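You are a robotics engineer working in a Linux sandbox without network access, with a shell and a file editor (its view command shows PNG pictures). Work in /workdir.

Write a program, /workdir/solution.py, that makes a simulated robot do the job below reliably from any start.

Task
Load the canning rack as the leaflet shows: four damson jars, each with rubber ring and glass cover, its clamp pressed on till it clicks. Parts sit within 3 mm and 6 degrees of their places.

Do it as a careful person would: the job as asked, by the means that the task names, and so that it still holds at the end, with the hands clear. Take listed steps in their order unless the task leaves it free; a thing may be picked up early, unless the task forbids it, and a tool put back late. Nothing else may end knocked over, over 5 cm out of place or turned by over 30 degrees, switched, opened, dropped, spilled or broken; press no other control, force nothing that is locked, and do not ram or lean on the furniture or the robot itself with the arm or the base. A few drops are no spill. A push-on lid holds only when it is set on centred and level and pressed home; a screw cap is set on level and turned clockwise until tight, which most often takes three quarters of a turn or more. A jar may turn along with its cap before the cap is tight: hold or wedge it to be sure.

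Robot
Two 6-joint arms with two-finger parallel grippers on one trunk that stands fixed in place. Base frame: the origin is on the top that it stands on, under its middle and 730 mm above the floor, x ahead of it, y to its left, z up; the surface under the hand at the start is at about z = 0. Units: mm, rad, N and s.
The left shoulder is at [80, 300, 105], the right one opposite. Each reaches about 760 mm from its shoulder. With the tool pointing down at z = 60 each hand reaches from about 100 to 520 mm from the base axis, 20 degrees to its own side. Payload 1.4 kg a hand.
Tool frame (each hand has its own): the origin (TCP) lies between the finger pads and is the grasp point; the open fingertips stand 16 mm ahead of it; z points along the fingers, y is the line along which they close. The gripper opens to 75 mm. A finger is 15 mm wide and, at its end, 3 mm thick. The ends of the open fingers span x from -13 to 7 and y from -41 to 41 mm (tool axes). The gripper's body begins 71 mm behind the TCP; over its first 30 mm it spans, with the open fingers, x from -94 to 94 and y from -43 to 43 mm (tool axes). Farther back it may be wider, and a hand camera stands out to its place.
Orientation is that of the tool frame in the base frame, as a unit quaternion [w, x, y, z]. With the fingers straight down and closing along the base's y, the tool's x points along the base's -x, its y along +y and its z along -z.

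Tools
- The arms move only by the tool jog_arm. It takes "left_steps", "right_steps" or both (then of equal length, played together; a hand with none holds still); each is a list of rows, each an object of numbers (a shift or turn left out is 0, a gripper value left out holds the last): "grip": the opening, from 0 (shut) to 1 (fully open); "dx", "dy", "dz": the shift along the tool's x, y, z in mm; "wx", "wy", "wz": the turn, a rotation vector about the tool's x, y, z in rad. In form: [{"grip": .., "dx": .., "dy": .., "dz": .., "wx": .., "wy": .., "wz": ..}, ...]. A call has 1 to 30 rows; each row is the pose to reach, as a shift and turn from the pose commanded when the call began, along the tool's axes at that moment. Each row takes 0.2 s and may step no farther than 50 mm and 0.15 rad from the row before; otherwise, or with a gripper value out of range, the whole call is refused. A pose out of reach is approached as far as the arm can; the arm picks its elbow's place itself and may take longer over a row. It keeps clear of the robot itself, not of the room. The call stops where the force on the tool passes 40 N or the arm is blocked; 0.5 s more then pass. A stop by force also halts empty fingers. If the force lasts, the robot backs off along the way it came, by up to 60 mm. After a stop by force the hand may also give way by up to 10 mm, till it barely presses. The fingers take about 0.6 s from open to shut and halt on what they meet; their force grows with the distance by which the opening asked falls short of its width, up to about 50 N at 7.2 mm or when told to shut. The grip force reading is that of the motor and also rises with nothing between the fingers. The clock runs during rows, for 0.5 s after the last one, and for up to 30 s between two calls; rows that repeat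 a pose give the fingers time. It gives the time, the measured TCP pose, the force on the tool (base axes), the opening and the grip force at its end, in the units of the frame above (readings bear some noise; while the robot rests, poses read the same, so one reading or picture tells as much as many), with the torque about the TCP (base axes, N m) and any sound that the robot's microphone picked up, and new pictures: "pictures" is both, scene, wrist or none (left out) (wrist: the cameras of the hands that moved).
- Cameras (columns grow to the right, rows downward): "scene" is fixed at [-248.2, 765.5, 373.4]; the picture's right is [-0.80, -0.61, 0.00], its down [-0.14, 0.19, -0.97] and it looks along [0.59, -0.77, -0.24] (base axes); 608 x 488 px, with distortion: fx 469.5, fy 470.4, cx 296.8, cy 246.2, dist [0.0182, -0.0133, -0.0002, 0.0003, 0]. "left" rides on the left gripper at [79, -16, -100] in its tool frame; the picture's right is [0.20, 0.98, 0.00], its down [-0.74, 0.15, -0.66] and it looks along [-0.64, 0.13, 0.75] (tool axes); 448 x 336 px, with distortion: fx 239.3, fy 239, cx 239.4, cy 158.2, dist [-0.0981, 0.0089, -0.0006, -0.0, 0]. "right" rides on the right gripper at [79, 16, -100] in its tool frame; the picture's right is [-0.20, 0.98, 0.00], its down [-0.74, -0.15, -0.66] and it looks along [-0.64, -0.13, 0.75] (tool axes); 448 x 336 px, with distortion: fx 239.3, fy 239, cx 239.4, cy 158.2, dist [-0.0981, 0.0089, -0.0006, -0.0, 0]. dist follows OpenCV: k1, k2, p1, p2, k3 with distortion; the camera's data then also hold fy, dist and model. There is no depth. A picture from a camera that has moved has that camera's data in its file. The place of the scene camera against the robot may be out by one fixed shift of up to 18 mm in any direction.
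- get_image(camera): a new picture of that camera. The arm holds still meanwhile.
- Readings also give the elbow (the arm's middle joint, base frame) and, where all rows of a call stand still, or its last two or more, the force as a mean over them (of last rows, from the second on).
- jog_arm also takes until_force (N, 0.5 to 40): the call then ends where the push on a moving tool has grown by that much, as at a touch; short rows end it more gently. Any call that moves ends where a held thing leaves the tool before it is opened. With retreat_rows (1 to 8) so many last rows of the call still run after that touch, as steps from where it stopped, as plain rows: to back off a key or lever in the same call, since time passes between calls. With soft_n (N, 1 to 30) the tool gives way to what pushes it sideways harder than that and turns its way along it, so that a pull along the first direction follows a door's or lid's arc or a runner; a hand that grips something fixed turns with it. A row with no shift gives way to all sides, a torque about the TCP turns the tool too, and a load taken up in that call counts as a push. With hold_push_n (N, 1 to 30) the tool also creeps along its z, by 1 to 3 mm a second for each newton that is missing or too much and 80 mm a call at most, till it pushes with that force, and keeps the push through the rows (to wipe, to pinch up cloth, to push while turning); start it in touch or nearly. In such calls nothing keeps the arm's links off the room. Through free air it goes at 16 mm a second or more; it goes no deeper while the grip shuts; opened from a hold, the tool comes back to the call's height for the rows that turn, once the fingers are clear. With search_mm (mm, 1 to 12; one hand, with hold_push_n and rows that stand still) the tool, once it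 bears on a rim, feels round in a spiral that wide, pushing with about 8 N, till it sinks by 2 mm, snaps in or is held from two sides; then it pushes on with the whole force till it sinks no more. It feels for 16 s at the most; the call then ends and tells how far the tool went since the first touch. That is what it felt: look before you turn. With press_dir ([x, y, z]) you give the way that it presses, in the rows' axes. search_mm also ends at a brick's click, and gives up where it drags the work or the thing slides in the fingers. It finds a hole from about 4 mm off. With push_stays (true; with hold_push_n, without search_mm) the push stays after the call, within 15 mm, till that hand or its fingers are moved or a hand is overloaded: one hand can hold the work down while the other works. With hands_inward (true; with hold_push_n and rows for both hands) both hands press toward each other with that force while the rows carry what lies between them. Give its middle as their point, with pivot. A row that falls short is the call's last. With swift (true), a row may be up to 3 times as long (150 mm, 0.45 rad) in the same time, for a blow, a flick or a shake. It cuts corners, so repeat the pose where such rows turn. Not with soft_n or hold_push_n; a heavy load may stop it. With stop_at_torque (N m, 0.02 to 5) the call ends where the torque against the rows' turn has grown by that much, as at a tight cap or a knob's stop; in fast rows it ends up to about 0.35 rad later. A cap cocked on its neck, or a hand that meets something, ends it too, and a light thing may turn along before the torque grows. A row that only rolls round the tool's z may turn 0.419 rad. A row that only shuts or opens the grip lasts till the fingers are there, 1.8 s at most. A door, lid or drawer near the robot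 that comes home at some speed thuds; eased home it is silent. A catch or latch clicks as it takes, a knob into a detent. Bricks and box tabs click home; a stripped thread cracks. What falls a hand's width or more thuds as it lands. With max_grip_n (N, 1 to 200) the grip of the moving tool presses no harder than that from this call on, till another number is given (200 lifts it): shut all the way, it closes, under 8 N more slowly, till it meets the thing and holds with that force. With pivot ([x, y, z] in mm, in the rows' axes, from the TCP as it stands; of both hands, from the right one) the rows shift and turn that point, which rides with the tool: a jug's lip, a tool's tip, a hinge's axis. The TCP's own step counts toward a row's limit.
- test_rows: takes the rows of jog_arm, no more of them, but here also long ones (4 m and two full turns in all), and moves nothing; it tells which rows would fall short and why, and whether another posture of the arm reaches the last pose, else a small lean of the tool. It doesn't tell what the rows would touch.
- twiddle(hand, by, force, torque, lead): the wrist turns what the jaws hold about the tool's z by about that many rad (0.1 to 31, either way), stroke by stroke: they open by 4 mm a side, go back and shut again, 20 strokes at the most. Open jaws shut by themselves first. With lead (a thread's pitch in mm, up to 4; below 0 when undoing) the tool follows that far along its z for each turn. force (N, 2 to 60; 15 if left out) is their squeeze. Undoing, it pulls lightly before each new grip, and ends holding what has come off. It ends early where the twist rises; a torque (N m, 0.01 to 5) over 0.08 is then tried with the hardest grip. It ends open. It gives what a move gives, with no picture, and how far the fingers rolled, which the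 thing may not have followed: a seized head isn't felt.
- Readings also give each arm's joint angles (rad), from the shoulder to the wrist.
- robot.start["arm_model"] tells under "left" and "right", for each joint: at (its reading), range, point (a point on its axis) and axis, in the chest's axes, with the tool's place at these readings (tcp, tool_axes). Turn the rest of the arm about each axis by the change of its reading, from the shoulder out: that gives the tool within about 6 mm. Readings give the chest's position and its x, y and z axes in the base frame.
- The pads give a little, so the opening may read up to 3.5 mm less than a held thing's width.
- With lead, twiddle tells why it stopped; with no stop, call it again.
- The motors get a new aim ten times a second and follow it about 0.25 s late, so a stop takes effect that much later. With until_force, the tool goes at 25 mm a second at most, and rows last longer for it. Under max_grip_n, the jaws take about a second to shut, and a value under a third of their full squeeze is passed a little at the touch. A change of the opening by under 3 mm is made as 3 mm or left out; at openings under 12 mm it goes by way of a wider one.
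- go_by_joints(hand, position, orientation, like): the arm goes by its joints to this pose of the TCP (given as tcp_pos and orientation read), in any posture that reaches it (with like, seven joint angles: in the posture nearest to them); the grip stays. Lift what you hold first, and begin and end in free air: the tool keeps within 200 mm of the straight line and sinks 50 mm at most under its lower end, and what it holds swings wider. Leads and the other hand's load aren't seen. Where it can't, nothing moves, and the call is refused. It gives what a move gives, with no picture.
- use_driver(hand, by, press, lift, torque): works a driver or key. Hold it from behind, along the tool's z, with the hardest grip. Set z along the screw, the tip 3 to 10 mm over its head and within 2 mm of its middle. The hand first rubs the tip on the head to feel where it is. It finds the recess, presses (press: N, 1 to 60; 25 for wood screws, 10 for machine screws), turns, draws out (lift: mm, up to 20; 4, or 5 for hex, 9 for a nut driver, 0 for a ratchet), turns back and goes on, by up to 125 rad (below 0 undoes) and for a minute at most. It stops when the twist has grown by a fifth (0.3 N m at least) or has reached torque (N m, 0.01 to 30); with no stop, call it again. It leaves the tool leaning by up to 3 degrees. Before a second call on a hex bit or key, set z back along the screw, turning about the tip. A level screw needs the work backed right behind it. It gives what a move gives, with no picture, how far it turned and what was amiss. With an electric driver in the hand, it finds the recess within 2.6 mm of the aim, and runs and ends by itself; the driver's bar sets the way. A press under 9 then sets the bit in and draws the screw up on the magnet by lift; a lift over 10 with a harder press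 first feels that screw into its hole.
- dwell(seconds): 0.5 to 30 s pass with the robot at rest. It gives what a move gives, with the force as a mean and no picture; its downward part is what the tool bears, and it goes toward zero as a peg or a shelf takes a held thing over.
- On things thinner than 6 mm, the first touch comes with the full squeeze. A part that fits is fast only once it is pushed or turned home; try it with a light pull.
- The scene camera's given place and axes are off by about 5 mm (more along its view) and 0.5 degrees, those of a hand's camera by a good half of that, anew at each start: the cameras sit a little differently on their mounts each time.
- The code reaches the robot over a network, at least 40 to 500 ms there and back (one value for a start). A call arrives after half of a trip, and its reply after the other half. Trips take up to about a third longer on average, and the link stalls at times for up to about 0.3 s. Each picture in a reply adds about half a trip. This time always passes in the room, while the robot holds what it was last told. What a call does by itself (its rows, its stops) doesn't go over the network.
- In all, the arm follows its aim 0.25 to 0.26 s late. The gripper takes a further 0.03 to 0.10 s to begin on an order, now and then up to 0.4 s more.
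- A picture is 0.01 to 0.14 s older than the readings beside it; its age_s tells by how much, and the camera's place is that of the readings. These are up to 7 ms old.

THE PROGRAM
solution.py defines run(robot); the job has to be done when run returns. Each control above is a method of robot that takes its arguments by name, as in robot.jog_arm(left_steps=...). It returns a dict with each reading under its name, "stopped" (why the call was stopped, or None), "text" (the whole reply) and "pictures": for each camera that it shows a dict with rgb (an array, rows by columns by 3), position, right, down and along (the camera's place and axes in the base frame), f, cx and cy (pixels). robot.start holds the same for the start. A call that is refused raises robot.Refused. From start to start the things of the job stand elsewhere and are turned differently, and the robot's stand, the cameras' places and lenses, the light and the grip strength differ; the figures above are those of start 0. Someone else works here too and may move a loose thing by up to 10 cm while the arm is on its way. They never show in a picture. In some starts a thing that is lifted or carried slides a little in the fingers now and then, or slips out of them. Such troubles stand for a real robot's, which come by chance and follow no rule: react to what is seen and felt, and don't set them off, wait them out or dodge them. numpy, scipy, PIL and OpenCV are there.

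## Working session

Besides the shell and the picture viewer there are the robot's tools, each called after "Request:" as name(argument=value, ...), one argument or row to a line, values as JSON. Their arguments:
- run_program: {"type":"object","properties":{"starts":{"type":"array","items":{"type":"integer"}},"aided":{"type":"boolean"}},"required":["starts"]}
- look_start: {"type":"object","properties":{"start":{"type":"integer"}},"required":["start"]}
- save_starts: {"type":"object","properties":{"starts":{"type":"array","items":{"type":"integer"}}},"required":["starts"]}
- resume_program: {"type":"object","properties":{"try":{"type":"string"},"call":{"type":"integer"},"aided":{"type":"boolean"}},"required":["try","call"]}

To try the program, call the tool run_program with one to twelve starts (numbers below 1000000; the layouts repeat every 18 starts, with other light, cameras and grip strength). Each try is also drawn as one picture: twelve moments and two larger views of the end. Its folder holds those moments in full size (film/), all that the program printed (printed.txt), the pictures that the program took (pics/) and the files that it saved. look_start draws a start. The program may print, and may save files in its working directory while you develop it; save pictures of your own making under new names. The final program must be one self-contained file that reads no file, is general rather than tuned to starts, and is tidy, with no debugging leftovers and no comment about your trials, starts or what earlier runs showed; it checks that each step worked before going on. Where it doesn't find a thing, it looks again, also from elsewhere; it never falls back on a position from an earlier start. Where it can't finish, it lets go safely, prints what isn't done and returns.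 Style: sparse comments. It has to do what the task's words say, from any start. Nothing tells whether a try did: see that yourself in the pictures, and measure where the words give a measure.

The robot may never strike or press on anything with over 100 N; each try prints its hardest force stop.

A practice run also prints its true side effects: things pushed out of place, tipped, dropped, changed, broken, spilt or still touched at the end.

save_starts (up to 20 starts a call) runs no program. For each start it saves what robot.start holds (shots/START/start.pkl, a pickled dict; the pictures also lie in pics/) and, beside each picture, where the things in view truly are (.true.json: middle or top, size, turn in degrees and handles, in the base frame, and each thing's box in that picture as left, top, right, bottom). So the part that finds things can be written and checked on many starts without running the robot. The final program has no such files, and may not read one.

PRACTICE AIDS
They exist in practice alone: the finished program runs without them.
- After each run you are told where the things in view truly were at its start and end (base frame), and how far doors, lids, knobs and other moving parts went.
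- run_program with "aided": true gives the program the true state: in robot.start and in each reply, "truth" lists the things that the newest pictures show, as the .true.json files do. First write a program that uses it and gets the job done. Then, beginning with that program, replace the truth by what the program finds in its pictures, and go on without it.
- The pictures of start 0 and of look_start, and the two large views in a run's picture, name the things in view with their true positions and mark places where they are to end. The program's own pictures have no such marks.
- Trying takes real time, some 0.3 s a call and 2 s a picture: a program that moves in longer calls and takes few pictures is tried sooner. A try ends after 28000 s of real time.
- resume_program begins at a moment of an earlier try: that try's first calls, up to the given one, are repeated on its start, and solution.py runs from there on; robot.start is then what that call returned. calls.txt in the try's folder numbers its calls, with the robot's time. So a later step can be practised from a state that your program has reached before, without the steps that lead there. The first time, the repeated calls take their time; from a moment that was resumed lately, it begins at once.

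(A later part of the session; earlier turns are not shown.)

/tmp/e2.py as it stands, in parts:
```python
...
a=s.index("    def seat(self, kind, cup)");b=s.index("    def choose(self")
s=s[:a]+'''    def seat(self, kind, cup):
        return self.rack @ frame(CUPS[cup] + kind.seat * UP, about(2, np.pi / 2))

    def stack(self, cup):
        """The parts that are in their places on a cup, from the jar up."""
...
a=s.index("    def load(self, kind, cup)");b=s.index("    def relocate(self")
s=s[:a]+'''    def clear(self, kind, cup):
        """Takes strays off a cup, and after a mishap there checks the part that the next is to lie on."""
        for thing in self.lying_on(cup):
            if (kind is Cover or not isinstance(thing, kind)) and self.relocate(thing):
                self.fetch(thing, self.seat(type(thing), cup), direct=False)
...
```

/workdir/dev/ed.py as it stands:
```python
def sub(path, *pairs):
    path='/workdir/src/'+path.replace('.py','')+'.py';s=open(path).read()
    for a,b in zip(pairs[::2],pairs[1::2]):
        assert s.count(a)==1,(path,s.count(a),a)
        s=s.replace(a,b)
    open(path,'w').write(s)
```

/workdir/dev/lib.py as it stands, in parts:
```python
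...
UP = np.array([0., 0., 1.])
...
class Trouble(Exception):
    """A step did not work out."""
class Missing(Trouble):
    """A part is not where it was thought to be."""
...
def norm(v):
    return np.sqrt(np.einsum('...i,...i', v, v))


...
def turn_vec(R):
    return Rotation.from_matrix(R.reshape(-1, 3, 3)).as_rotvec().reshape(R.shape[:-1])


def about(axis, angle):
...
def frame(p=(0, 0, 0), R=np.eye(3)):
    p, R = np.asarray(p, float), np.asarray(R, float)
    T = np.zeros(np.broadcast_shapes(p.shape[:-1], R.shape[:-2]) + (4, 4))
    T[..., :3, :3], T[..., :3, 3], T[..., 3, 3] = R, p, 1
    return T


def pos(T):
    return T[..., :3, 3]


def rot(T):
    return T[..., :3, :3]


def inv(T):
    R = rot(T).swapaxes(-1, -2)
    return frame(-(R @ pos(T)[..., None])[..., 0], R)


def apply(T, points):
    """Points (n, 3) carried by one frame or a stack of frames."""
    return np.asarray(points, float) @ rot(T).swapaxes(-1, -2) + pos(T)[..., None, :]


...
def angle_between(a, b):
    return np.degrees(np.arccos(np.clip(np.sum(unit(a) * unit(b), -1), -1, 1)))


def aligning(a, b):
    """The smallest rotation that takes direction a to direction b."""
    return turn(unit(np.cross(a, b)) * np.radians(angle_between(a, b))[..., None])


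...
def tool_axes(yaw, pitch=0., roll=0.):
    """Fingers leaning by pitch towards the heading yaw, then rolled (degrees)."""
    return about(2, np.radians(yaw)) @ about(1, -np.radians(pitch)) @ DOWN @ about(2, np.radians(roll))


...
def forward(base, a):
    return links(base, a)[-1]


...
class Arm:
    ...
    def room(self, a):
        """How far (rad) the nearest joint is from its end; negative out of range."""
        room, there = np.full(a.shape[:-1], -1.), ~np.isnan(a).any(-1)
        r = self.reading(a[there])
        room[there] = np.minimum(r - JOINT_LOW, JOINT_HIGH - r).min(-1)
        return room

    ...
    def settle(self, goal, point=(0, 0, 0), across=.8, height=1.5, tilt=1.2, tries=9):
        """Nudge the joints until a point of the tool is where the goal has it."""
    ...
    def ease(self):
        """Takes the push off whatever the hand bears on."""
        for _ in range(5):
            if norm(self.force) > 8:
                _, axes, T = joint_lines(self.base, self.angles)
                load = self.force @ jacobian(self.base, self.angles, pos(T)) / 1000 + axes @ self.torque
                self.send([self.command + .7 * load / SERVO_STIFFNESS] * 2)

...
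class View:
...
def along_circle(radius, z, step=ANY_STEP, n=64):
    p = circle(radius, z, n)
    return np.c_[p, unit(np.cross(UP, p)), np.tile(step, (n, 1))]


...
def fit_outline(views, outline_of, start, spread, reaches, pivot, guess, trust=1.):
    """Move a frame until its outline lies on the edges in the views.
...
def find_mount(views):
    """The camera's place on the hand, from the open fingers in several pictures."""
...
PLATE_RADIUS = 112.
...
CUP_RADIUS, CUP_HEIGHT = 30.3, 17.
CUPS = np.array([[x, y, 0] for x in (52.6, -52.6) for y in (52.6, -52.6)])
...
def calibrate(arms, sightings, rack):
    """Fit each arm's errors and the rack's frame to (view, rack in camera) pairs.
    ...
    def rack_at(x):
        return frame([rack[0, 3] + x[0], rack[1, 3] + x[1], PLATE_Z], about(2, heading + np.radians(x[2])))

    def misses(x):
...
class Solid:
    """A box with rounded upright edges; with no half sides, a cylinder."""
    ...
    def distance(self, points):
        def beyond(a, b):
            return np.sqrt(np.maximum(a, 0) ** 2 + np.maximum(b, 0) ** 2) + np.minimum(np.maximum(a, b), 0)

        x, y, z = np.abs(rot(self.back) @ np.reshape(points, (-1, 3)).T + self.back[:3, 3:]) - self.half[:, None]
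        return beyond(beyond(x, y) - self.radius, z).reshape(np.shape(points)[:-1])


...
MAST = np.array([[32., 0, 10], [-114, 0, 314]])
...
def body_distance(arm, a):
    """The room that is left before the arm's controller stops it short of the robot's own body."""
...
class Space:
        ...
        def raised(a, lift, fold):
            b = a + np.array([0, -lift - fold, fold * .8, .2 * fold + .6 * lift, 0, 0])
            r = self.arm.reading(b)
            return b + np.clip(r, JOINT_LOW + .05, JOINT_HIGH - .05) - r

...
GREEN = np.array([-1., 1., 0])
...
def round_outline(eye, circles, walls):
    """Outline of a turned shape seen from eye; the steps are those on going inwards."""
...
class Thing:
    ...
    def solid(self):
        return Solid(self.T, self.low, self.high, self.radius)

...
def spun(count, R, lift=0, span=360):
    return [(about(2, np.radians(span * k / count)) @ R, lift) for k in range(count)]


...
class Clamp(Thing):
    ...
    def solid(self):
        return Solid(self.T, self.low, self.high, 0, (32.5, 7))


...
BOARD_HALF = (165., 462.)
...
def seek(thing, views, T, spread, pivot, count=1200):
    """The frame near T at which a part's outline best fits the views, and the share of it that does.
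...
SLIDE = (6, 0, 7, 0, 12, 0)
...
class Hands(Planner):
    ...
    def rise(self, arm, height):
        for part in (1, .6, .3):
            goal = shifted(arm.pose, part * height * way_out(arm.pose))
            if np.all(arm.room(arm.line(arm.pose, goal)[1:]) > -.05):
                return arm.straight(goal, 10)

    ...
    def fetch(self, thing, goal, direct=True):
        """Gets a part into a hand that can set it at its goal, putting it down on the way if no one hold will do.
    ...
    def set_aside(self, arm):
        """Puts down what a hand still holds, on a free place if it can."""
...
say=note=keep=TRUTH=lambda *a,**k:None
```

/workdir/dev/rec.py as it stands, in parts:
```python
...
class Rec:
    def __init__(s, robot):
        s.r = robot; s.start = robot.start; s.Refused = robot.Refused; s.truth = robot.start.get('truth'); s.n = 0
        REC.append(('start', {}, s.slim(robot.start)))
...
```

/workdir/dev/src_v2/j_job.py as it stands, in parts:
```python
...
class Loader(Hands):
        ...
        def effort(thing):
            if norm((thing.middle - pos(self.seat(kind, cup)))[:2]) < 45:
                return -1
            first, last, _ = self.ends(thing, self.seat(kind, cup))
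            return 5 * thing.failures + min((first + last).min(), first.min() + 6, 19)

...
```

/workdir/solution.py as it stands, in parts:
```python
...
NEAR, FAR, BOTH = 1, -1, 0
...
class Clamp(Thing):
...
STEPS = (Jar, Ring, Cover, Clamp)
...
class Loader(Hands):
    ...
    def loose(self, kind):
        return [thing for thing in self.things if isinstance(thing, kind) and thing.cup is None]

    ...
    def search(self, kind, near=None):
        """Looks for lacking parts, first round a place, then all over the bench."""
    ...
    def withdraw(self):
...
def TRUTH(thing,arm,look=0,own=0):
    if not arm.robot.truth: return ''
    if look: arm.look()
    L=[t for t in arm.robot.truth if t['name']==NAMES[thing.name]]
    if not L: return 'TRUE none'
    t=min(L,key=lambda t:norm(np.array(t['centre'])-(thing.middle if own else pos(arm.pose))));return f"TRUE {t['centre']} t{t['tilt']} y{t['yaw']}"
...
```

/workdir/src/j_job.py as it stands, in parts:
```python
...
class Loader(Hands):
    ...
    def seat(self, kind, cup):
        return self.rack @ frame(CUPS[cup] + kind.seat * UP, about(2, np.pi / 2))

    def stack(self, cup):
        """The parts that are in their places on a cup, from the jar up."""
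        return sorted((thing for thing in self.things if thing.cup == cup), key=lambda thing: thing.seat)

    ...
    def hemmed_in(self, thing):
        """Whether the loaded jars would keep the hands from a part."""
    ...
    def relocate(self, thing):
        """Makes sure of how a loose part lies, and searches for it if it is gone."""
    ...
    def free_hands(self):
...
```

```bash
cd /workdir && cat src/j_job.py src/z_run.py; cat dev/aid.py dev/rec.py
```

```text
# ------------------------------------------------------------------ the job

STEPS = (Jar, Ring, Cover, Clamp)


def shows_cover(view, clamp_seat):
    """Whether a jar's mouth has the cover's green tint rather than the damsons' purple."""
    uv = view.project(apply(clamp_seat, np.concatenate([circle(radius, -7, 5 * radius) for radius in range(2, 15, 2)])))
    r, g, _ = (sample(view.log, uv) - view.arm.tint)[view.without_held().open_at(uv)].T
    say('cover seen', len(g), len(g) and np.percentile(g - r, 20))
    return len(g) < 20 or np.percentile(g - r, 20) > -.18


def jar_follows(before, after, clamp_seat):
    """Whether the top of a jar has kept its place before the camera, rather than in the room."""
    points = apply(clamp_seat, np.concatenate([circle(28.5, z, 90) for z in range(-28, -8, 2)]))
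    points = points[unit(points - pos(clamp_seat))[:, :2] @ unit((pos(before.camera) - pos(clamp_seat))[:2]) > 0]
    uv, still = before.project(points), after.project(points)
    free = before.without_held()
    seen = free.open_at(uv) & free.open_at(still)
    old, new = (cv2.GaussianBlur(view.log, (0, 0), 1.5) for view in (before, after))
    along, behind = (np.abs(sample(new, at) - sample(old, uv))[seen].sum() for at in (uv, still))
    say('follows', seen.sum(), along, behind)
    return along < behind


class Loader(Hands):
    def __init__(self, robot):
        super().__init__(robot)
        self.upset = set()

    def loose(self, kind):
        return [thing for thing in self.things if isinstance(thing, kind) and thing.cup is None]

    def lacking(self, kind):
        return len(CUPS) - sum(isinstance(thing, kind) for thing in self.things)

    def collect(self, kind, views, confirm=True):
        """Adds the parts of a kind that the views show and that are not yet known."""
        views = [self.unobstructed(view) for view in views]
        places = self.spots(kind, views, self.lacking(kind) + kind.decoys)
        found = [self.recognise(kind, place, views, kind.reach) for place in places]
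        for thing, score, _ in sorted(found, key=lambda f: -f[1]):
            if score > kind.likely - .08: say('found', thing.name, score, thing.middle, thing.tilt)
            if self.lacking(kind) and all(norm(thing.middle - other.middle) > 34 for other in self.things):
                if score > kind.likely - .07 and self.inspect(thing, .05) if confirm else score > kind.likely:
                    self.things.append(thing)
                    self.note_stand(thing)

    def note_stand(self, thing):
        foot = thing.middle * [1, 1, 0]
        if all(fixture.distance(foot + 20 * UP) > 15 for fixture in self.fixtures):
            if isinstance(thing, Ring) and thing.on_stand:
                self.fixtures.append(Solid(frame(foot), BOARD_Z, 29.5, 33))
            elif isinstance(thing, Cover) and thing.level and 20 < thing.T[2, 3] < 26:
                self.fixtures.append(Solid(frame(foot), BOARD_Z, 26, 19))

    def survey(self):
        views = self.tune() + self.views_of(self.ground(30, 110), (250, 320), 3)
        self.balance(views)
        for kind in STEPS:
            self.collect(kind, views, confirm=False)
        for kind in STEPS:
            self.search(kind)

    def search(self, kind, near=None):
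        """Looks for lacking parts, first round a place, then all over the bench."""
        ground = self.ground(25, 130)
        areas = [ground[::2], ground] if near is None else [ground[norm((ground - near)[:, :2]) < 135], ground]
        for points in areas:
            self.unknown_height = 85. * bool(self.lacking(Jar))
            if self.lacking(kind) and len(points):
                self.collect(kind, self.views_of(points, (225, 290), 3))
        self.unknown_height = 0.

    def seat(self, kind, cup):
        return self.rack @ frame(CUPS[cup] + kind.seat * UP, about(2, np.pi / 2))

    def stack(self, cup):
        """The parts that are in their places on a cup, from the jar up."""
        return sorted((thing for thing in self.things if thing.cup == cup), key=lambda thing: thing.seat)

    def lying_on(self, cup):
        axis = pos(self.seat(Jar, cup))
        return [thing for thing in self.loose(Thing) if norm((thing.middle - axis)[:2]) < 45]

    def rack_views(self, thing):
        """Close views of a part on the rack, each corrected by where it has the rack."""
        return [view.shifted(pos(thing.T) - pos(self.as_seen(view, thing.T))) for view in self.close_views(thing)]

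    def sits_well(self, thing, goal, leeway):
        """Measures from several sides how a part sits on the rack."""
        thing.T = goal
        for _ in range(2):
            views = self.rack_views(thing)
            T, share = seek(thing, views, goal, [4, 4, 2, 6, 6, 0], pos(goal))
            if share > thing.plain:
                break
        for view in views: note('fit', n=view.n, kind=thing.name, T=T)
        thing.T, shift = T, pos(T) - pos(goal)
        say('check', thing.name, shift, thing.tilt, share, TRUTH(thing, self.arms[0], 0, 1))
        if share < thing.plain:
            thing.T = goal
            raise Missing(f'the {thing.name} is not in its place')
        return np.all(np.array([norm(shift[:2]), shift[2], thing.tilt]) < leeway * np.array(thing.allowed))

    def square_up(self, thing, cup):
        """Shuts the fingers across a jar's flange: lightly to centre what lies on it, firmly to centre a clamped jar."""
        middle, under = pos(self.seat(Ring, cup)), self.stack(cup) + [thing]
        clamped = any(isinstance(other, Clamp) for other in under)
        headings = [yaw for yaw in range(0, 360, 15) if not (clamped and 0 < abs(wrap(yaw, 180)) < 45)]
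        axes = rot(self.rack) @ np.array([tool_axes(*a) for a in product(headings, (0, 12, 24, 34))])
        tools = frame(middle - (FINGERTIP - 7) * axes[..., 2], axes)
        offset = pos(thing.T) - middle - 20 * thing.T[:3, 2] * (not clamped)
        aside = 1 - np.abs(axes[:, :2, 1] @ unit(offset[:2]))
        costs = [self.effort(arm, tools, OPENING, under) + 8 * aside for arm in self.arms]
        side, k = np.unravel_index(np.argmin(costs), np.shape(costs))
        arm, tool = self.arms[side], tools[k]
        if np.isinf(np.min(costs)):
            raise Trouble(f'no way to centre the {thing.name}')
        say('square up', arm.side, axes[k][:, 1], aside[k], clamped)
        arm.grip(OPENING)
        self.hover(arm, tool, self.space(arm), 40 + 8 * clamped)
        self.descend(arm, self.as_seen(arm.look(), tool), 20 + 8 * clamped)
        arm.grip(54, 30 if clamped else 8)
        self.let_go(arm, OPENING, 40 + 8 * clamped)

    def confirm(self, thing, cup):
        """Counts a part as loaded once it is seen to sit well, centring it if it needs that."""
        goal = self.seat(type(thing), cup)
        thing.cup = None
        for k in range(5):
            if self.sits_well(thing, goal, 1 + k / 12):
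                thing.T, thing.cup = shifted(goal, (pos(thing.T) - pos(goal)) * [.7, .7, 0]), cup
                self.upset.discard(cup)
                return
            if k == 4 or isinstance(thing, Jar) or norm(pos(thing.T) - pos(goal)) > 9:
                raise Trouble(f'the {thing.name} does not sit well')
            self.square_up(thing, cup)

    def set_on(self, arm, thing, goal, cup):
        """Lowers a held part onto the rack."""
        for _ in range(3):
            tool = self.line_up(arm, thing, goal, on_rack=True)
            self.upset.add(cup)
            if isinstance(thing, Clamp) and not shows_cover(arm.view, goal):
                raise Trouble('the cover is not on the jar')
            if self.lower(arm, thing, tool, goal) < thing.standoff:
                return
            arm.ease()
            self.rise(arm, 14 + thing.sunk / 2)
        raise Trouble(f'the {thing.name} did not go home')

    def press_home(self, arm, clamp):
        """Presses the held clamp down; tells whether it was heard to snap."""
        for force in (12., 20., 27., 34.):
            resting, height = arm.read.copy(), arm.pose[2, 3]
            arm.press(pos(clamp.T), force * np.array([.3, .55, .8, 1, 1, 1]))
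            sunk = height - arm.pose[2, 3]
            say('press', force, arm.force, sunk, arm.stop, arm.sounds, TRUTH(clamp, arm))
            arm.send([resting] * 2)
            if re.search('snap|click', arm.sounds):
                return True
            if sunk > 22:
                raise Trouble('there is nothing under the clamp')
        return False

    def pull_test(self, arm, clamp):
        """Raises the held clamp a little; if the jar comes along, sets it back and says so."""
        arm.ease()
        before = arm.look()
        arm.straight(shifted(before.tool, 11 * UP), 6)
        fast = jar_follows(before, arm.look(), clamp.T)
        note('pull', before=before.n, after=arm.view.n, T=clamp.T, hold=clamp.hold, sounds=arm.sounds)
        say('pull', fast, arm.pose[2, 3] - before.tool[2, 3], TRUTH(clamp, arm))
        if fast:
            arm.straight(shifted(before.tool, -2 * UP), 6, touching=True)
        return fast

    def fasten(self, arm, clamp):
        """Snaps a clamp on that is held on a cover, if need be a little to either side."""
        tool = clamp.T @ clamp.hold
        across = clamp.T[:3, 1] * np.sign(clamp.T[:3, 1] @ (pos(tool) - pos(tool @ arm.mount)))
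        for step in (0, 4, -4):
            if step:
                arm.settle(shifted(tool, step * across + 9 * UP), clamp.foot, across=.6, height=3, tilt=2, tries=14)
                arm.straight(shifted(tool, step * across - 2.5 * UP), 6, touching=True)
            if self.press_home(arm, clamp) or self.pull_test(arm, clamp):
                return
        raise Trouble('the clamp did not snap on')

    def centre_clamped(self, cup):
        """Shifts a clamped jar in its cup, if its cover lies far from the cup's middle."""
        cover, clamp = self.stack(cup)[-2:]
        goal = self.seat(Cover, cup)
        for k in range(4):
            cover.T = goal
            views = self.rack_views(cover)
            clamp.T, plain = seek(clamp, views, self.seat(Clamp, cup), [2.5, 2.5, 1, 2, 2, 2], pos(goal))
            views = [view.without(apply(clamp.T, clamp.corners)) for view in views]
            cover.T, share = seek(cover, views, goal, [2.5, 2.5, .5, 1, 1, 0], pos(goal))
            off = norm((pos(cover.T) - pos(goal))[:2])
            say('clamped', pos(clamp.T) - pos(self.seat(Clamp, cup)), plain, pos(cover.T) - pos(goal), share, TRUTH(cover, self.arms[0], 0, 1))
            if plain > clamp.plain and share > cover.sure:
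                if off < 2.2 + .25 * k:
                    return
                if k < 3:
                    self.square_up(cover, cup)
        raise Trouble('it was not seen to sit well')

    def mount(self, thing, cup):
        """Brings a loose part to its place on the rack, and checks it there."""
        kind, stack = type(thing), self.stack(cup)
        goal = shifted(stack[-1].T, (kind.seat + kind.drop - stack[-1].seat) * UP) if stack else self.seat(Jar, cup)
        there = norm(pos(thing.T) - pos(self.seat(kind, cup))) < 9
        if kind is Ring and there:
            return self.confirm(thing, cup)
        if kind is Clamp and there and thing.apart(thing.T, goal) < 12:
            arm, k, tool, _ = self.plan(thing, goal)
            self.take(arm, thing, k, tool)
        else:
            arm = self.fetch(thing, goal)
            arm.sounds = ''
            self.set_on(arm, thing, goal, cup)
        if kind is not Clamp:
            self.release(arm)
            return self.confirm(thing, cup)
        self.fasten(arm, thing)
        thing.cup, arm.sounds = cup, ''
        self.release(arm)

    def choose(self, kind, cup):
        """The loose part for a cup, with the cups that come after it in mind."""
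        if not self.loose(kind):
            self.search(kind)
        things = self.loose(kind)
        if not things:
            raise Trouble(f'no {kind.name} was found')
        for thing in self.lying_on(cup):
            if thing in things:
                return thing
        for thing in things:
            thing.holds = kind.holds
        first = np.array([self.taking(thing)[0] for thing in things])[:, None]
        last = np.array([self.seating(things[0], self.seat(kind, later)) for later in range(cup, len(CUPS))])
        costs = np.minimum(np.minimum((first + last).min((2, 3)), first.min((2, 3)) + 8), 30)
        costs[:, 0] += .2 * costs[:, 0] + [5 * thing.failures - 99 for thing in things]
        rows, columns = linear_sum_assignment(costs)
        return things[rows[columns.argmin()]]

    def hemmed_in(self, thing):
        """Whether the loaded jars would keep the hands from a part."""
        loaded = [Solid(self.seat(Jar, cup), 0, Clamp.seat + Clamp.high + 8, Clamp.radius + 4) for cup in range(len(CUPS))]
        now = self.taking(thing)[0].min()
        self.fixtures += loaded
        later = self.taking(thing)[0].min()
        del self.fixtures[-len(loaded):]
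        return later > now + 3

    def make_way(self):
        """Moves the parts that could not be taken later."""
        for _ in range(6):
            for thing in [thing for thing in self.things if not isinstance(thing, Jar) and self.hemmed_in(thing)][:1]:
                try:
                    if self.relocate(thing):
                        self.fetch(thing, self.seat(type(thing), 0), direct=False)
                except Trouble as trouble:
                    say('TROUBLE', repr(trouble))
                    self.free_hands()

    def clear(self, kind, cup):
        """Takes strays off a cup, and after a mishap there checks the part that the next is to lie on."""
        for thing in self.lying_on(cup):
            if (kind is Cover or not isinstance(thing, kind)) and self.relocate(thing):
                self.fetch(thing, self.seat(type(thing), cup), direct=False)
        if cup in self.upset and self.stack(cup) and not self.lying_on(cup):
            self.confirm(self.stack(cup)[-1], cup)

    def load(self, kind, cup):
        """One try at getting a part of a kind onto a cup."""
        self.clear(kind, cup)
        thing = self.choose(kind, cup)
        if not self.relocate(thing):
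            raise Missing(f'the {kind.name} went missing')
        try:
            self.mount(thing, cup)
        except Trouble:
            thing.failures += 1
            self.free_hands()
            if thing.cup is None:
                self.relocate(thing)
            raise

    def relocate(self, thing):
        """Makes sure of how a loose part lies, and searches for it if it is gone."""
        if self.inspect(thing, .04 * min(thing.failures, 3)):
            return True
        say('GONE', thing.name, thing.middle)
        self.things.remove(thing)
        self.search(type(thing), thing.middle)
        return False

    def free_hands(self):
        for arm in self.arms:
            if arm.aim is not None:
                arm.shunned.append(arm.aim)
            try:
                arm.ease()
                if arm.held:
                    self.set_aside(arm)
                elif arm.aim is not None:
                    self.rise(arm, 25)
            except Trouble as trouble:
                say('TROUBLE2', repr(trouble))
            self.let_go(arm, OPENING, 0)

    def fill(self):
        """Loads the cups layer by layer, going back to a layer if a part of it comes off."""
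        tries, reasons = Counter(), {}
        while True:
            steps = [(len(self.stack(cup)), cup) for cup in range(len(CUPS))]
            steps = [step for step in steps if step[0] < len(STEPS)]
            if all(tries[step] >= 10 for step in steps):
                break
            layer, cup = min(step for step in steps if tries[step] < 10)
            tries[layer, cup] += 1
            try:
                self.load(STEPS[layer], cup)
            except Trouble as trouble:
                say('TROUBLE', repr(trouble))
                reasons[cup] = trouble
                self.free_hands()
            keep(self)
        for layer, cup in steps:
            print(f'Not done: cup {cup + 1} lacks its {STEPS[layer].name} and what goes on it ({reasons.get(cup)}).')

    def finish(self, cup):
        for _ in range(2):
            try:
                return self.centre_clamped(cup)
            except Trouble as trouble:
                say('TROUBLE', repr(trouble))
                reason = trouble
                self.free_hands()
        print(f'The jar in cup {cup + 1} is clamped, but may be off centre ({reason}).')

    def work(self):
        self.survey()
        keep(self)
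        self.make_way()
        self.fill()
        for cup in range(len(CUPS)):
            if len(self.stack(cup)) == len(STEPS):
                self.finish(cup)

    def withdraw(self):
        self.free_hands()
        for arm in sorted(self.arms, key=lambda arm: -norm(arm.angles - arm.parked)):
            try:
                self.park(arm)
            except Trouble:
                self.rise(arm, 100)


def run(robot):
    loader = Loader(robot)
    try:
        loader.work()
    except (Trouble, robot.Refused) as trouble:
        print(f'Not done: the rack is not fully loaded ({trouble}).')
    loader.withdraw()


class Tr:
    def __init__(s,t):
        s.t=t;s.name=t['name'];s.c=np.array(t['centre'],float)
    def solid(s):
        if 'jar' in s.name and 'cover' not in s.name: return Solid(frame(s.c),-40,36,30 if s.t['tilt']<5 else 45)
        return Solid(frame(s.c),-30,15 if 'clamp' in s.name else 5,36 if 'clamp' in s.name else 29)
def alltruth():
    out={}
    for name,kw,d in REC:
        for t in d.get('truth') or []:
            if t['name'] in('damson jar','rubber sealing ring','glass jar cover','spring clamp'): out[t['name'],tuple(np.round(np.array(t['centre'])/8))]=t
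    return [Tr(t) for t in out.values()]
def near(robot,name,p):
    L=[t for t in robot.truth if t['name']==name];t=min(L,key=lambda t:norm(np.array(t['centre'])-p));return t
def tt(t): return f"{t['centre']} tilt {t['tilt']} yaw {t['yaw']} z {t['foot_top_z']} size {t['size']}"
def keep(B):
    say('STATE',repr([[np.round(a.offsets,5).tolist(),np.round(a.mount,5).tolist(),np.round(a.command,5).tolist(),np.round(a.base,6).tolist()] for a in B.arms]+[np.round(B.rack,5).tolist()]))

def heading(A,p): return np.degrees(np.arctan2(p[1]-300*A.sign,p[0]-60))
def restore(B,S):
    for a,s in zip(B.arms,S):
        a.offsets,a.mount,a.command,a.base=map(np.array,s);a.doubt=.3
    B.rack=np.array(S[2]);B.surveyed=True
def snap(robot,A,name,tag=''):
    v=A.look();t=near(robot,name,pos(A.pose));say(tag,'tcp',pos(A.pose),'gap',A.gap,'F',A.force,tt(t),A.sounds);A.sounds='';return t
def goto(B,A,G,skip=(),held=None):
    a=A.solve(G)
    if A.room(a)<0: raise Trouble(f'no ik {np.degrees(a)}')
    B.travel(A,a,Space(A,B.solids(skip),B.other(A),held=held));A.settle(G)
def rackerr(B,A):
    T=sight_rack(A.look(),B.rack);return B.rack if T is None else T
def closeups(B,A,p,n=4,dist=(125,150),slant=65):
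    ch=B.vantages(A,p,dist,slant,(30,20),6000,10)
    cams=pos(forward(A.base,ch)@A.mount);pk=[int(np.argmax(cams[:,2]))]
    while len(pk)<n: pk.append(int(np.argmax(norm(cams[:,None]-cams[pk]).min(1))))
    for k in pk: B.look_from(A,[ch[k]])
NAMES={'jar':'damson jar','ring':'rubber sealing ring','cover':'glass jar cover','clamp':'spring clamp'}
def TRUTH(thing,arm,look=0,own=0):
    if not arm.robot.truth: return ''
    if look: arm.look()
    L=[t for t in arm.robot.truth if t['name']==NAMES[thing.name]]
    if not L: return 'TRUE none'
    t=min(L,key=lambda t:norm(np.array(t['centre'])-(thing.middle if own else pos(arm.pose))));return f"TRUE {t['centre']} t{t['tilt']} y{t['yaw']}"
def at(B,K,c,R=np.eye(3)):
    t=K(None);t.T=frame(np.array(c,float)-R@t.centre,R);B.things.append(t);return t
def furnish(B,rx,ry):
    for x,y in product((-85,15),(-190,-285)): at(B,Ring,[rx+x,ry+y,27.25]);B.fixtures.append(Solid(frame([rx+x,ry+y,0]),12,31,21.3))
    for x,y in (-85,395),(15,395),(115,295),(115,195): at(B,Cover,[rx+x,ry+y,28.5]);B.fixtures.append(Solid(frame([rx+x,ry+y,0]),12,26,19))
def of(B,K): return [t for t in B.things if type(t) is K]
def lying(yaw,s=1): return about(2,np.radians(yaw))@about(0,-s*np.pi/2)

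def keep(B):
    d=dict(arms=[{k:getattr(a,k) for k in ('offsets','shift','mount','command','base','tint','play','doubt','barred')} for a in B.arms],rack=B.rack,
           things=[(type(t).__name__,{k:(('ref',B.things.index(v)) if isinstance(v,Thing) else v) for k,v in t.__dict__.items() if k!='holds'}) for t in B.things],fix=[f.__dict__ for f in B.fixtures],extra=getattr(B,'extra',None))
    note('state',data=pickle.dumps(d));say('KEPT')
def restore2(B,S):
    import base64;d=pickle.loads(base64.b64decode(S));B.rack=d['rack'];B.unknown_height=0.;B.extra=d['extra']
    for a,s in zip(B.arms,d['arms']): a.__dict__.update(s)
    B.things=[globals()[k](None) for k,_ in d['things']]
    for t,(_,s) in zip(B.things,d['things']): t.__dict__.update({k:(B.things[v[1]] if isinstance(v,tuple) and v and v[0]=='ref' else v) for k,v in s.items()})
    B.fixtures=[]
    for s in d['fix']: f=Solid(frame(),0,1);f.__dict__.update(s);B.fixtures.append(f)
def cupaim(B,cup):
    def f(view,goal):
        T=track_rack(view,B.rack);say('rack',None if T is None else pos(T)-pos(B.rack))
        return goal if T is None else shifted(goal,apply(T,[cup])[0]-apply(B.rack,[cup])[0])
    return f


# ---- dev recorder
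import pickle, sys, time, traceback
np.set_printoptions(precision=2, suppress=True, linewidth=200)
REC = []
class Rec:
    def __init__(s, robot):
        s.r = robot; s.start = robot.start; s.Refused = robot.Refused; s.truth = robot.start.get('truth'); s.n = 0
        REC.append(('start', {}, s.slim(robot.start)))
    def slim(s, d):
        d = dict(d)
        d['pictures'] = {c: dict(p, rgb=cv2.imencode('.png', np.asarray(p['rgb']))[1]) for c, p in (d.get('pictures') or {}).items()}
        return d
    def __getattr__(s, name):
        def call(**kw):
            d = getattr(s.r, name)(**kw); s.n += 1
            REC.append((name, kw, s.slim(d)))
            if d.get('truth'): s.truth = d['truth']
            return d
        return call
NOTES = []
def note(tag, **kw):
    NOTES.append((len(REC) - 1, tag, kw))
OUT = []
def say(*a):
    OUT.append(f'[{len(REC)-1}] ' + ' '.join(str(np.round(x, 2)) if isinstance(x, (float, np.floating)) else str(x) for x in a))
_init = View.__init__
def _vinit(self, picture, arm):
    _init(self, picture, arm); self.n = len(REC) - 1
    note('view', side=arm.side, unc=self.uncorrected, offsets=arm.offsets.copy(), shift=arm.shift.copy(), mount=arm.mount.copy(), base=arm.base.copy(), gap=arm.gap)
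View.__init__ = _vinit
_run = run
def run(robot):
    t0 = time.process_time()
    try: _run(Rec(robot))
    except Exception:
        OUT.append(traceback.format_exc()); print(traceback.format_exc()[-900:])
    OUT.append(f'cpu {time.process_time()-t0:.0f}')
    pickle.dump((REC, NOTES), open('log.pkl', 'wb')); open('out.txt', 'w').write('\n'.join(OUT) + '\n')
```

```bash
cd /workdir && rm -rf dev/src_v5 && cp -r src dev/src_v5 && cat dev/ed.py && cat > /tmp/e1.py <<'EOF'
import sys; sys.path.insert(0,'/workdir/dev')
from ed import sub
sub('a_kin', "from collections import Counter\n", "from collections import Counter\nfrom contextlib import suppress\n")
sub('b_arm', """                here = pos(forward(self.base, self.read))
                self.command = way[np.argmin(norm(pos(forward(self.base, way)) - here))]
                if not self.stop or 'the measured one' in self.stop or norm(pos(forward(self.base, self.command)) - here) > 20:
                    self.command = self.read.copy()
""", """                off = norm(pos(forward(self.base, way)) - pos(forward(self.base, self.read)))
                self.command = way[off.argmin()]
                if not self.stop or 'the measured one' in self.stop or off.min() > 20:
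                    self.command = self.read.copy()
""")
sub('c_view', """    T, share = fit_outline([view], lambda *_: outline, frame(), [3, 3, 3, .25, .25, .25], (4, 3, 2, 2),
                           pos(view.camera), np.r_[best, 0, 0, 0])
    return inv(T) @ arm.nominal_mount, share
""", """    T, _ = fit_outline([view], lambda *_: outline, frame(), [3, 3, 3, .25, .25, .25], (4, 3, 2, 2),
                       pos(view.camera), np.r_[best, 0, 0, 0])
    return inv(T) @ arm.nominal_mount
""")
sub('d_rack', """RACK_OUTLINE = np.concatenate([along_circle(PLATE_RADIUS, 0, n=200)]
                              + [along_circle(CUP_RADIUS + 1.5, CUP_HEIGHT, n=60) + np.r_[c, np.zeros(6)] for c in CUPS])
""", """CUP_RIM = along_circle(CUP_RADIUS + 1.5, CUP_HEIGHT, n=60)
RACK_OUTLINE = np.concatenate([along_circle(PLATE_RADIUS, 0, n=200)] + [CUP_RIM + np.r_[c, np.zeros(6)] for c in CUPS])
""", """    return rack_at(x), np.sqrt(np.mean(misses(x) ** 2))
""", """    misses(x)  # leaves the arms with the fitted errors
    return rack_at(x)
""")
sub('e_room', """    return np.r_[np.c_[fingers, np.zeros(len(fingers))], body, [[-44, 0, -120, 36], [15, 0, -118, 16], [45, 0, -116, 16]]]
""", """    body += [[-44, 0, -120, 36], [15, 0, -118, 16], [45, 0, -116, 16]]
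    return np.r_[np.c_[fingers, np.zeros(len(fingers))], body]
""", """            step = raised(chain[-1] + rng.normal(0, rng.uniform(.03, .35), 6), rng.uniform(0, .3), rng.uniform(-.15, .2))
""", """            step = chain[-1] + rng.normal(0, rng.uniform(.03, .35), 6)
            step = raised(step, rng.uniform(0, .3), rng.uniform(-.15, .2))
""")
sub('f_things', """        glass = round_outline(eye, [(29, 65, side, GREEN)] + [(22, 70, side, GREEN)] * int(eye[2] > 20), [(29, 58, 65, GREEN)])
""", """        circles = [(29, 65, side, GREEN)] + [(22, 70, side, GREEN)] * int(eye[2] > 20)
        glass = round_outline(eye, circles, [(29, 58, 65, GREEN)])
""", """    rests = np.array([R for R, _ in spun(6, np.eye(3), 0, 180) + spun(12, about(0, np.pi / 2)) + spun(4, about(0, np.pi), 0, 180)])
    postures = spun(30, about(0, np.pi / 2)) + spun(15, np.eye(3), 0, 180) + spun(15, about(0, np.pi), 0, 180)
""", """    upright, on_side, on_back = about(0, np.radians([0, 90, 180]))
    rests = np.array([R for R, _ in spun(6, upright, 0, 180) + spun(12, on_side) + spun(4, on_back, 0, 180)])
    postures = spun(30, on_side) + spun(15, upright, 0, 180) + spun(15, on_back, 0, 180)
""", """    seat, sunk, standoff, plain, allowed = 77., 23.5, 9., .3, (4.5, 3, 7)
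""", """    seat, sunk, standoff, plain = 77., 23.5, 9., .3
""", """    corners = np.array([[x * s, y, z] for x, z in ((32.7, -23.5), (31.2, 1.2), (23.3, 9.5)) for s in (-1, 1) for y in (-7, 7)])
""", """    corners = np.array([[x * s, y, z] for x, z in ((32.7, -23.5), (31.2, 1.2), (23.3, 9.5))
                        for s in (-1, 1) for y in (-7, 7)])
""", """class Thing:
    turns,""", """class Thing:
    \"\"\"A part. Each kind states:

    low, high, radius: its size; holds, mass, squeeze: how it is gripped;
    rests: how it may be put down; postures, leans: how it may be found lying;
    usual_level, faint, likely, decoys, reach: where and how keenly it is sought;
    sure, plain: the share of its outline that has to show near the hand and on the rack;
    slack: how far it may sit off its hold; seat: its height over the plate;
    sunk: how deep it goes into or over what is below; drop: how far over its seat it is let go;
    standoff: how much too high it may stop; allowed: shift, lift and tilt that pass on the rack.\"\"\"

    turns,""")
sub('g_bench', """        solids = [Solid(frame([15, 0, 0]), 0, 70, 55), Solid(frame(MAST[0], aligning(UP, MAST[1] - MAST[0])), 0, 900, 32)]
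""", """        mast = frame(MAST[0], aligning(UP, MAST[1] - MAST[0]))
        solids = [Solid(frame([15, 0, 0]), 0, 70, 55), Solid(mast, 0, 900, 32)]
""", """        return points[near & (points[:, 0] > 50) & np.all([s.distance(points + [0, 0, 40]) > 0 for s in self.furniture], 0)]
""", """        free = np.all([solid.distance(points + [0, 0, 40]) > 0 for solid in self.furniture], 0)
        return points[near & free & (points[:, 0] > 50)]
""", """            self.sightings.append((view, inv(view.camera) @ T))
        return T
""", """            self.sightings.append((view, inv(view.camera) @ T))
""", "arm.mount, share = find_mount(own)", "arm.mount = find_mount(own)",
"self.rack, error = calibrate(", "self.rack = calibrate(",
"say('tune', arm.side, share, len(self.sightings), error, pos", "say('tune', arm.side, len(self.sightings), pos",
"""            views += own
        for view in views:
""", """            views += own
        if not self.sightings:
            raise Trouble('the rack was not found')
        for view in views:
""")
sub('h_find', """        return [np.cross(UP, self.rack[:3, k] * np.sign(own[k])) for k in (0, 1) if abs(abs(own[k]) - BOARD_HALF[k]) < reach]
""", """        return [np.cross(UP, self.rack[:3, k] * np.sign(own[k]))
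                for k in (0, 1) if abs(abs(own[k]) - BOARD_HALF[k]) < reach]
""", """    spread is as for fit_outline.\"\"\"
""", """    spread is as for fit_outline.\"\"\"
    if not views:
        raise Missing(f'the {thing.name} is out of sight')
""")
sub('h_plan', """            cost[can] = np.where(clear > -.5 - leeway, (angle_between(tools[can][:, :3, 2], -UP) / 50) ** 2 + .5 * a[:, 4] ** 2
                                 + .08 * a[:, 5] ** 2 + 2 * np.exp(-room[can] / .07) + np.exp(-clear / 2)
                                 + 2 * np.exp(-body_distance(arm, a) / 20), np.inf)
""", """            bent = (angle_between(tools[can][:, :3, 2], -UP) / 50) ** 2 + .5 * a[:, 4] ** 2 + .08 * a[:, 5] ** 2
            tight = 2 * np.exp(-room[can] / .07) + np.exp(-clear / 2) + 2 * np.exp(-body_distance(arm, a) / 20)
            cost[can] = np.where(clear > -.5 - leeway, bent + tight, np.inf)
""")
sub('i_hands', """    start, pivot, axes = view.tool @ inv(thing.hold), apply(view.tool, [[0, 0, 10]])[0], np.kron(np.eye(2), rot(view.tool))
    firm, slid = (seek(thing, [view], start, axes * slack, pivot) for slack in (thing.slack, np.maximum(thing.slack, SLIDE)))
""", """    start, pivot = view.tool @ inv(thing.hold), apply(view.tool, [[0, 0, 10]])[0]
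    firm, slid = (seek(thing, [view], start, np.kron(np.eye(2), rot(view.tool)) * slack, pivot)
                  for slack in (thing.slack, np.maximum(thing.slack, SLIDE)))
""", """        if norm(pos(change)) > 5 or norm(turn_vec(rot(change))) > .15 or np.isinf(self.effort(arm, tool[None], gap, [thing], 2)):
""", """        changed = norm(pos(change)) > 5 or norm(turn_vec(rot(change))) > .15
        if changed or np.isinf(self.effort(arm, tool[None], gap, [thing], 2)):
""", """            tools = (leans[:, None] @ (thing.turns if near is None else thing.fine_turns) @ thing.hold).reshape(-1, 4, 4)
""", """            tools = (leans[:, None] @ turns @ thing.hold).reshape(-1, 4, 4)
""", """        for askew in (0, 2, 4, 7, 10):
""", """        turns = thing.turns if near is None else thing.fine_turns
        for askew in (0, 2, 4, 7, 10):
""", """            off = inv(thing.hold) @ seen
            say('in hand', share, pos(off), np.degrees(turn_vec(rot(off))),""", """            say('in hand', share, pos(inv(thing.hold) @ seen), np.degrees(turn_vec(rot(inv(thing.hold) @ seen))),""",
"        ok = arm.settle(start, thing.foot, across=.5", "        arm.settle(start, thing.foot, across=.5",
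"say('entry', ok, ", "say('entry', ")
sub('j_job', """        under = self.stack(cup) + [thing]""" if False else """        axes = rot(self.rack) @ np.array([tool_axes(*a)""", """        axes = rot(self.rack) @ np.array([tool_axes(*a)""",
"""                except Trouble as trouble:
                    say('TROUBLE', repr(trouble))
                    self.free_hands()
""", """                except Trouble:
                    self.free_hands()
""", """            try:
                arm.ease()
                if arm.held:
                    self.set_aside(arm)
                elif arm.aim is not None:
                    self.rise(arm, 25)
            except Trouble as trouble:
                say('TROUBLE2', repr(trouble))
""", """            with suppress(Trouble):
                arm.ease()
                if arm.held:
                    self.set_aside(arm)
                elif arm.aim is not None:
                    self.rise(arm, 25)
""", """                say('TROUBLE', repr(trouble))
                reasons[cup]""", """                reasons[cup]""", """                say('TROUBLE', repr(trouble))
                reason =""", """                reason =""",
"""            for thing in [thing for thing in self.things if not isinstance(thing, Jar) and self.hemmed_in(thing)][:1]:
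                try:
                    if self.relocate(thing):
                        self.fetch(thing, self.seat(type(thing), 0), direct=False)
                except Trouble:
                    self.free_hands()
""", """            thing = next((part for part in self.things if not isinstance(part, Jar) and self.hemmed_in(part)), None)
            if thing is None:
                return
            try:
                if self.relocate(thing):
                    self.fetch(thing, self.seat(type(thing), 0), direct=False)
            except Trouble:
                self.free_hands()
""")
EOF
python3 /tmp/e1.py && diff -r dev/src_v5 src | grep -c '^[<>]'; sed -n 100,115p src/j_job.py
```

```text
def sub(path, *pairs):
    path='/workdir/src/'+path.replace('.py','')+'.py';s=open(path).read()
    for a,b in zip(pairs[::2],pairs[1::2]):
        assert s.count(a)==1,(path,s.count(a),a)
        s=s.replace(a,b)
    open(path,'w').write(s)
114
                break
        for view in views: note('fit', n=view.n, kind=thing.name, T=T)
        thing.T, shift = T, pos(T) - pos(goal)
        say('check', thing.name, shift, thing.tilt, share, TRUTH(thing, self.arms[0], 0, 1))
        if share < thing.plain:
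            thing.T = goal
            raise Missing(f'the {thing.name} is not in its place')
        return np.all(np.array([norm(shift[:2]), shift[2], thing.tilt]) < leeway * np.array(thing.allowed))

    def square_up(self, thing, cup):
        """Shuts the fingers across a jar's flange: lightly to centre what lies on it, firmly to centre a clamped jar."""
        middle, under = pos(self.seat(Ring, cup)), self.stack(cup) + [thing]
        clamped = any(isinstance(other, Clamp) for other in under)
        headings = [yaw for yaw in range(0, 360, 15) if not (clamped and 0 < abs(wrap(yaw, 180)) < 45)]
        axes = rot(self.rack) @ np.array([tool_axes(*a) for a in product(headings, (0, 12, 24, 34))])
        tools = frame(middle - (FINGERTIP - 7) * axes[..., 2], axes)
```

```bash
cd /workdir && cat > /tmp/e2.py <<'EOF'
import sys; sys.path.insert(0,'/workdir/dev')
from ed import sub
sub('j_job', '''        """Shuts the fingers across a jar's flange: lightly to centre what lies on it, firmly to centre a clamped jar."""
''', '''        """Shuts the fingers across a jar's flange: lightly to centre what lies on it, firmly to centre the jar."""
''', """        tries, reasons = Counter(), {}
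        while True:
            steps = [(len(self.stack(cup)), cup) for cup in range(len(CUPS))]
            steps = [step for step in steps if step[0] < len(STEPS)]
            if all(tries[step] >= 10 for step in steps):
                break
            layer, cup = min(step for step in steps if tries[step] < 10)
""", """        tries = Counter()
        while True:
            steps = [(len(self.stack(cup)), cup) for cup in range(len(CUPS))]
            steps = [step for step in steps if step[0] < len(STEPS) and tries[step] < 10]
            if not steps:
                return
            layer, cup = min(steps)
""", """                reasons[cup] = trouble
""", """                print(f'A try at the {STEPS[layer].name} for cup {cup + 1} failed: {trouble}.')
""", """        for layer, cup in steps:
            print(f'Not done: cup {cup + 1} lacks its {STEPS[layer].name} and what goes on it ({reasons.get(cup)}).')
""", "", """            except Trouble:
                self.rise(arm, 100)
""", """            except Trouble:
                self.rise(arm, 100)

    def report(self):
        for cup in range(len(CUPS)):
            lacking = [kind.name for kind in STEPS[len(self.stack(cup)):]]
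            if lacking:
                print(f'Not done: cup {cup + 1} lacks its {", ".join(lacking)}.')
""")
sub('z_run', """    except (Trouble, robot.Refused) as trouble:
        print(f'Not done: the rack is not fully loaded ({trouble}).')
    loader.withdraw()
""", """    except (Trouble, ValueError, robot.Refused) as trouble:
        print(f'The work was broken off: {trouble}.')
    with suppress(Trouble, robot.Refused):
        loader.withdraw()
    loader.report()
""")
EOF
python3 /tmp/e2.py
cat >> dev/rec.py <<'EOF'
def _tinit(self, *a):
    Exception.__init__(self, *a)
    if a and a[0] != 'no clear way' and not isinstance(self, Moved): say('TROUBLE', type(self).__name__, a[0])
Trouble.__init__ = _tinit
EOF
cat > dev/final_build.py <<'EOF'
import glob,re,ast,sys
from collections import Counter
text=''.join(open(f).read() for f in sorted(glob.glob('/workdir/src/*.py')))
lines=[l for l in text.split('\n') if not re.search(r'\b(say|note|keep)\(|TRUTH',l)]
text='\n'.join(lines)
out=sys.argv[1] if len(sys.argv)>1 else '/workdir/solution.py'
open(out,'w').write(text)
tree=ast.parse(text)
for i,l in enumerate(lines,1):
    if len(l)>120: print('long',i,len(l))
    if l!=l.rstrip(): print('trailing',i)
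if '\n\n\n\n' in text: print('too many blank lines')
loads=Counter(n.id for n in ast.walk(tree) if isinstance(n,ast.Name) and isinstance(n.ctx,ast.Load))
attrs=Counter(n.attr for n in ast.walk(tree) if isinstance(n,ast.Attribute) and isinstance(n.ctx,ast.Load))
def stores(node): return [n.id for n in ast.walk(node) if isinstance(n,ast.Name) and isinstance(n.ctx,ast.Store)]
for n in tree.body:
    if isinstance(n,(ast.Import,ast.ImportFrom)):
        for a in n.names:
            if not loads[a.asname or a.name]: print('unused import',a.name)
    elif isinstance(n,(ast.FunctionDef,ast.ClassDef)) and not loads[n.name]: print('unused def',n.name)
    elif isinstance(n,ast.Assign):
        for s in stores(n):
            if not loads[s]: print('unused global',s)
    if isinstance(n,ast.ClassDef):
        for m in n.body:
            if isinstance(m,ast.FunctionDef) and not attrs[m.name] and m.name!='__init__': print('unused method',n.name,m.name)
            if isinstance(m,ast.Assign):
                for s in stores(m):
                    if not attrs[s] and not loads[s]: print('unused class attr',n.name,s)
for n in ast.walk(tree):
    if isinstance(n,ast.Attribute) and isinstance(n.ctx,ast.Store) and not attrs[n.attr]: print('unused attr',n.attr,n.lineno)
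    if isinstance(n,ast.FunctionDef):
        L={x.id for x in ast.walk(n) if isinstance(x,ast.Name) and isinstance(x.ctx,ast.Load)}
        for s in set(stores(n))|{a.arg for a in n.args.args}|{h.name for h in ast.walk(n) if isinstance(h,ast.ExceptHandler) and h.name}:
            if s not in L and s not in('_','self'): print('unused local',n.name,s,n.lineno)
import builtins
defined=set(stores(tree))|{n.name for n in ast.walk(tree) if isinstance(n,(ast.FunctionDef,ast.ClassDef,ast.ExceptHandler))}|{a.arg for a in ast.walk(tree) if isinstance(a,ast.arg)}|{a.asname or a.name for a in ast.walk(tree) if isinstance(a,ast.alias)}|set(dir(builtins))
print('undefined',set(loads)-defined, 'lines',len(lines))
EOF
python3 dev/final_build.py && python3 -c "import solution" && grep -n '#' solution.py | head -40; cat dev/sum.sh
```

```text
long 2166 123
unused global BOTH
unused class attr Clamp _
unused attr __dict__ 987
undefined set() lines 2285
31:# ---------------------------------------------------------------- geometry
119:# -------------------------------------------------------------- kinematics
120:# Six right-handed joint angles, all zero with the upper arm up and the tool down.
199:# ------------------------------------------------------------------- an arm
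449:# ----------------------------------------------------------------- pictures
451:# Finger points: (tool x, distance outwards from the pad, tool z).
545:# An outline is an array of rows: point, tangent and the colour step expected on crossing it
546:# from the tangent's right to its left in the picture (zero for a step of any kind).
668:# ----------------------------------------------------------------- the rack
669:# Its frame lies on the plate's middle with the handles along y.
812:    misses(x)  # leaves the arms with the fitted errors
816:# ------------------------------------------------------------ keeping clear
951:# ---------------------------------------------------------------- the parts
952:# Round parts have their frame under their middle, a clamp under the middle of its back.
1228:# ---------------------------------------------------------------- the bench
1403:# ------------------------------------------------------------ finding things
1581:# ----------------------------------------------------------------- planning
1683:# ------------------------------------------------------- taking and placing
1924:# ------------------------------------------------------------------ the job
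#!/bin/sh
# sum.sh runprefix : troubles of each start
cd /workdir; for d in runs/$1_start*; do echo "== ${d#runs/} $(tail -1 $d/out.txt)"; grep -E 'TROUBLE|GONE|SLID|blocked|Error' $d/out.txt | sed "s/TROUBLE //; s/Trouble(//; s/Missing(//; s/[')]//g; s/  */ /g; s/the //g" | cut -c1-${2:-70} | head -${3:-14} | tr '\n' ';'; echo; done
```

```bash
cd /workdir && sed -n 2166p solution.py && python3 - <<'EOF'
import sys; sys.path.insert(0,'/workdir/dev')
from ed import sub
sub('f_things', "NEAR, FAR, BOTH = 1, -1, 0", "NEAR, FAR = 1, -1")
sub('j_job', """        for _ in range(6):
            thing = next((part for part in self.things if not isinstance(part, Jar) and self.hemmed_in(part)), None)
""" , """        for _ in range(6):
            thing = next(filter(self.hemmed_in, self.loose((Ring, Cover, Clamp))), None)
""")
EOF
python3 dev/final_build.py
```

```text
        loaded = [Solid(self.seat(Jar, cup), 0, Clamp.seat + Clamp.high + 8, Clamp.radius + 4) for cup in range(len(CUPS))]
long 2166 123
unused class attr Clamp _
unused attr __dict__ 987
undefined set() lines 2285
```

```bash
cd /workdir && python3 - <<'EOF'
import sys; sys.path.insert(0,'/workdir/dev')
from ed import sub
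sub('j_job', """        loaded = [Solid(self.seat(Jar, cup), 0, Clamp.seat + Clamp.high + 8, Clamp.radius + 4) for cup in range(len(CUPS))]
""", """        top = Clamp.seat + Clamp.high + 8
        loaded = [Solid(self.seat(Jar, cup), 0, top, Clamp.radius + 4) for cup in range(len(CUPS))]
""")
EOF
python3 dev/final_build.py; python3 -c "import solution"; cp solution.py dev/final_v1.py
```

```text
unused class attr Clamp _
unused attr __dict__ 987
undefined set() lines 2286
```

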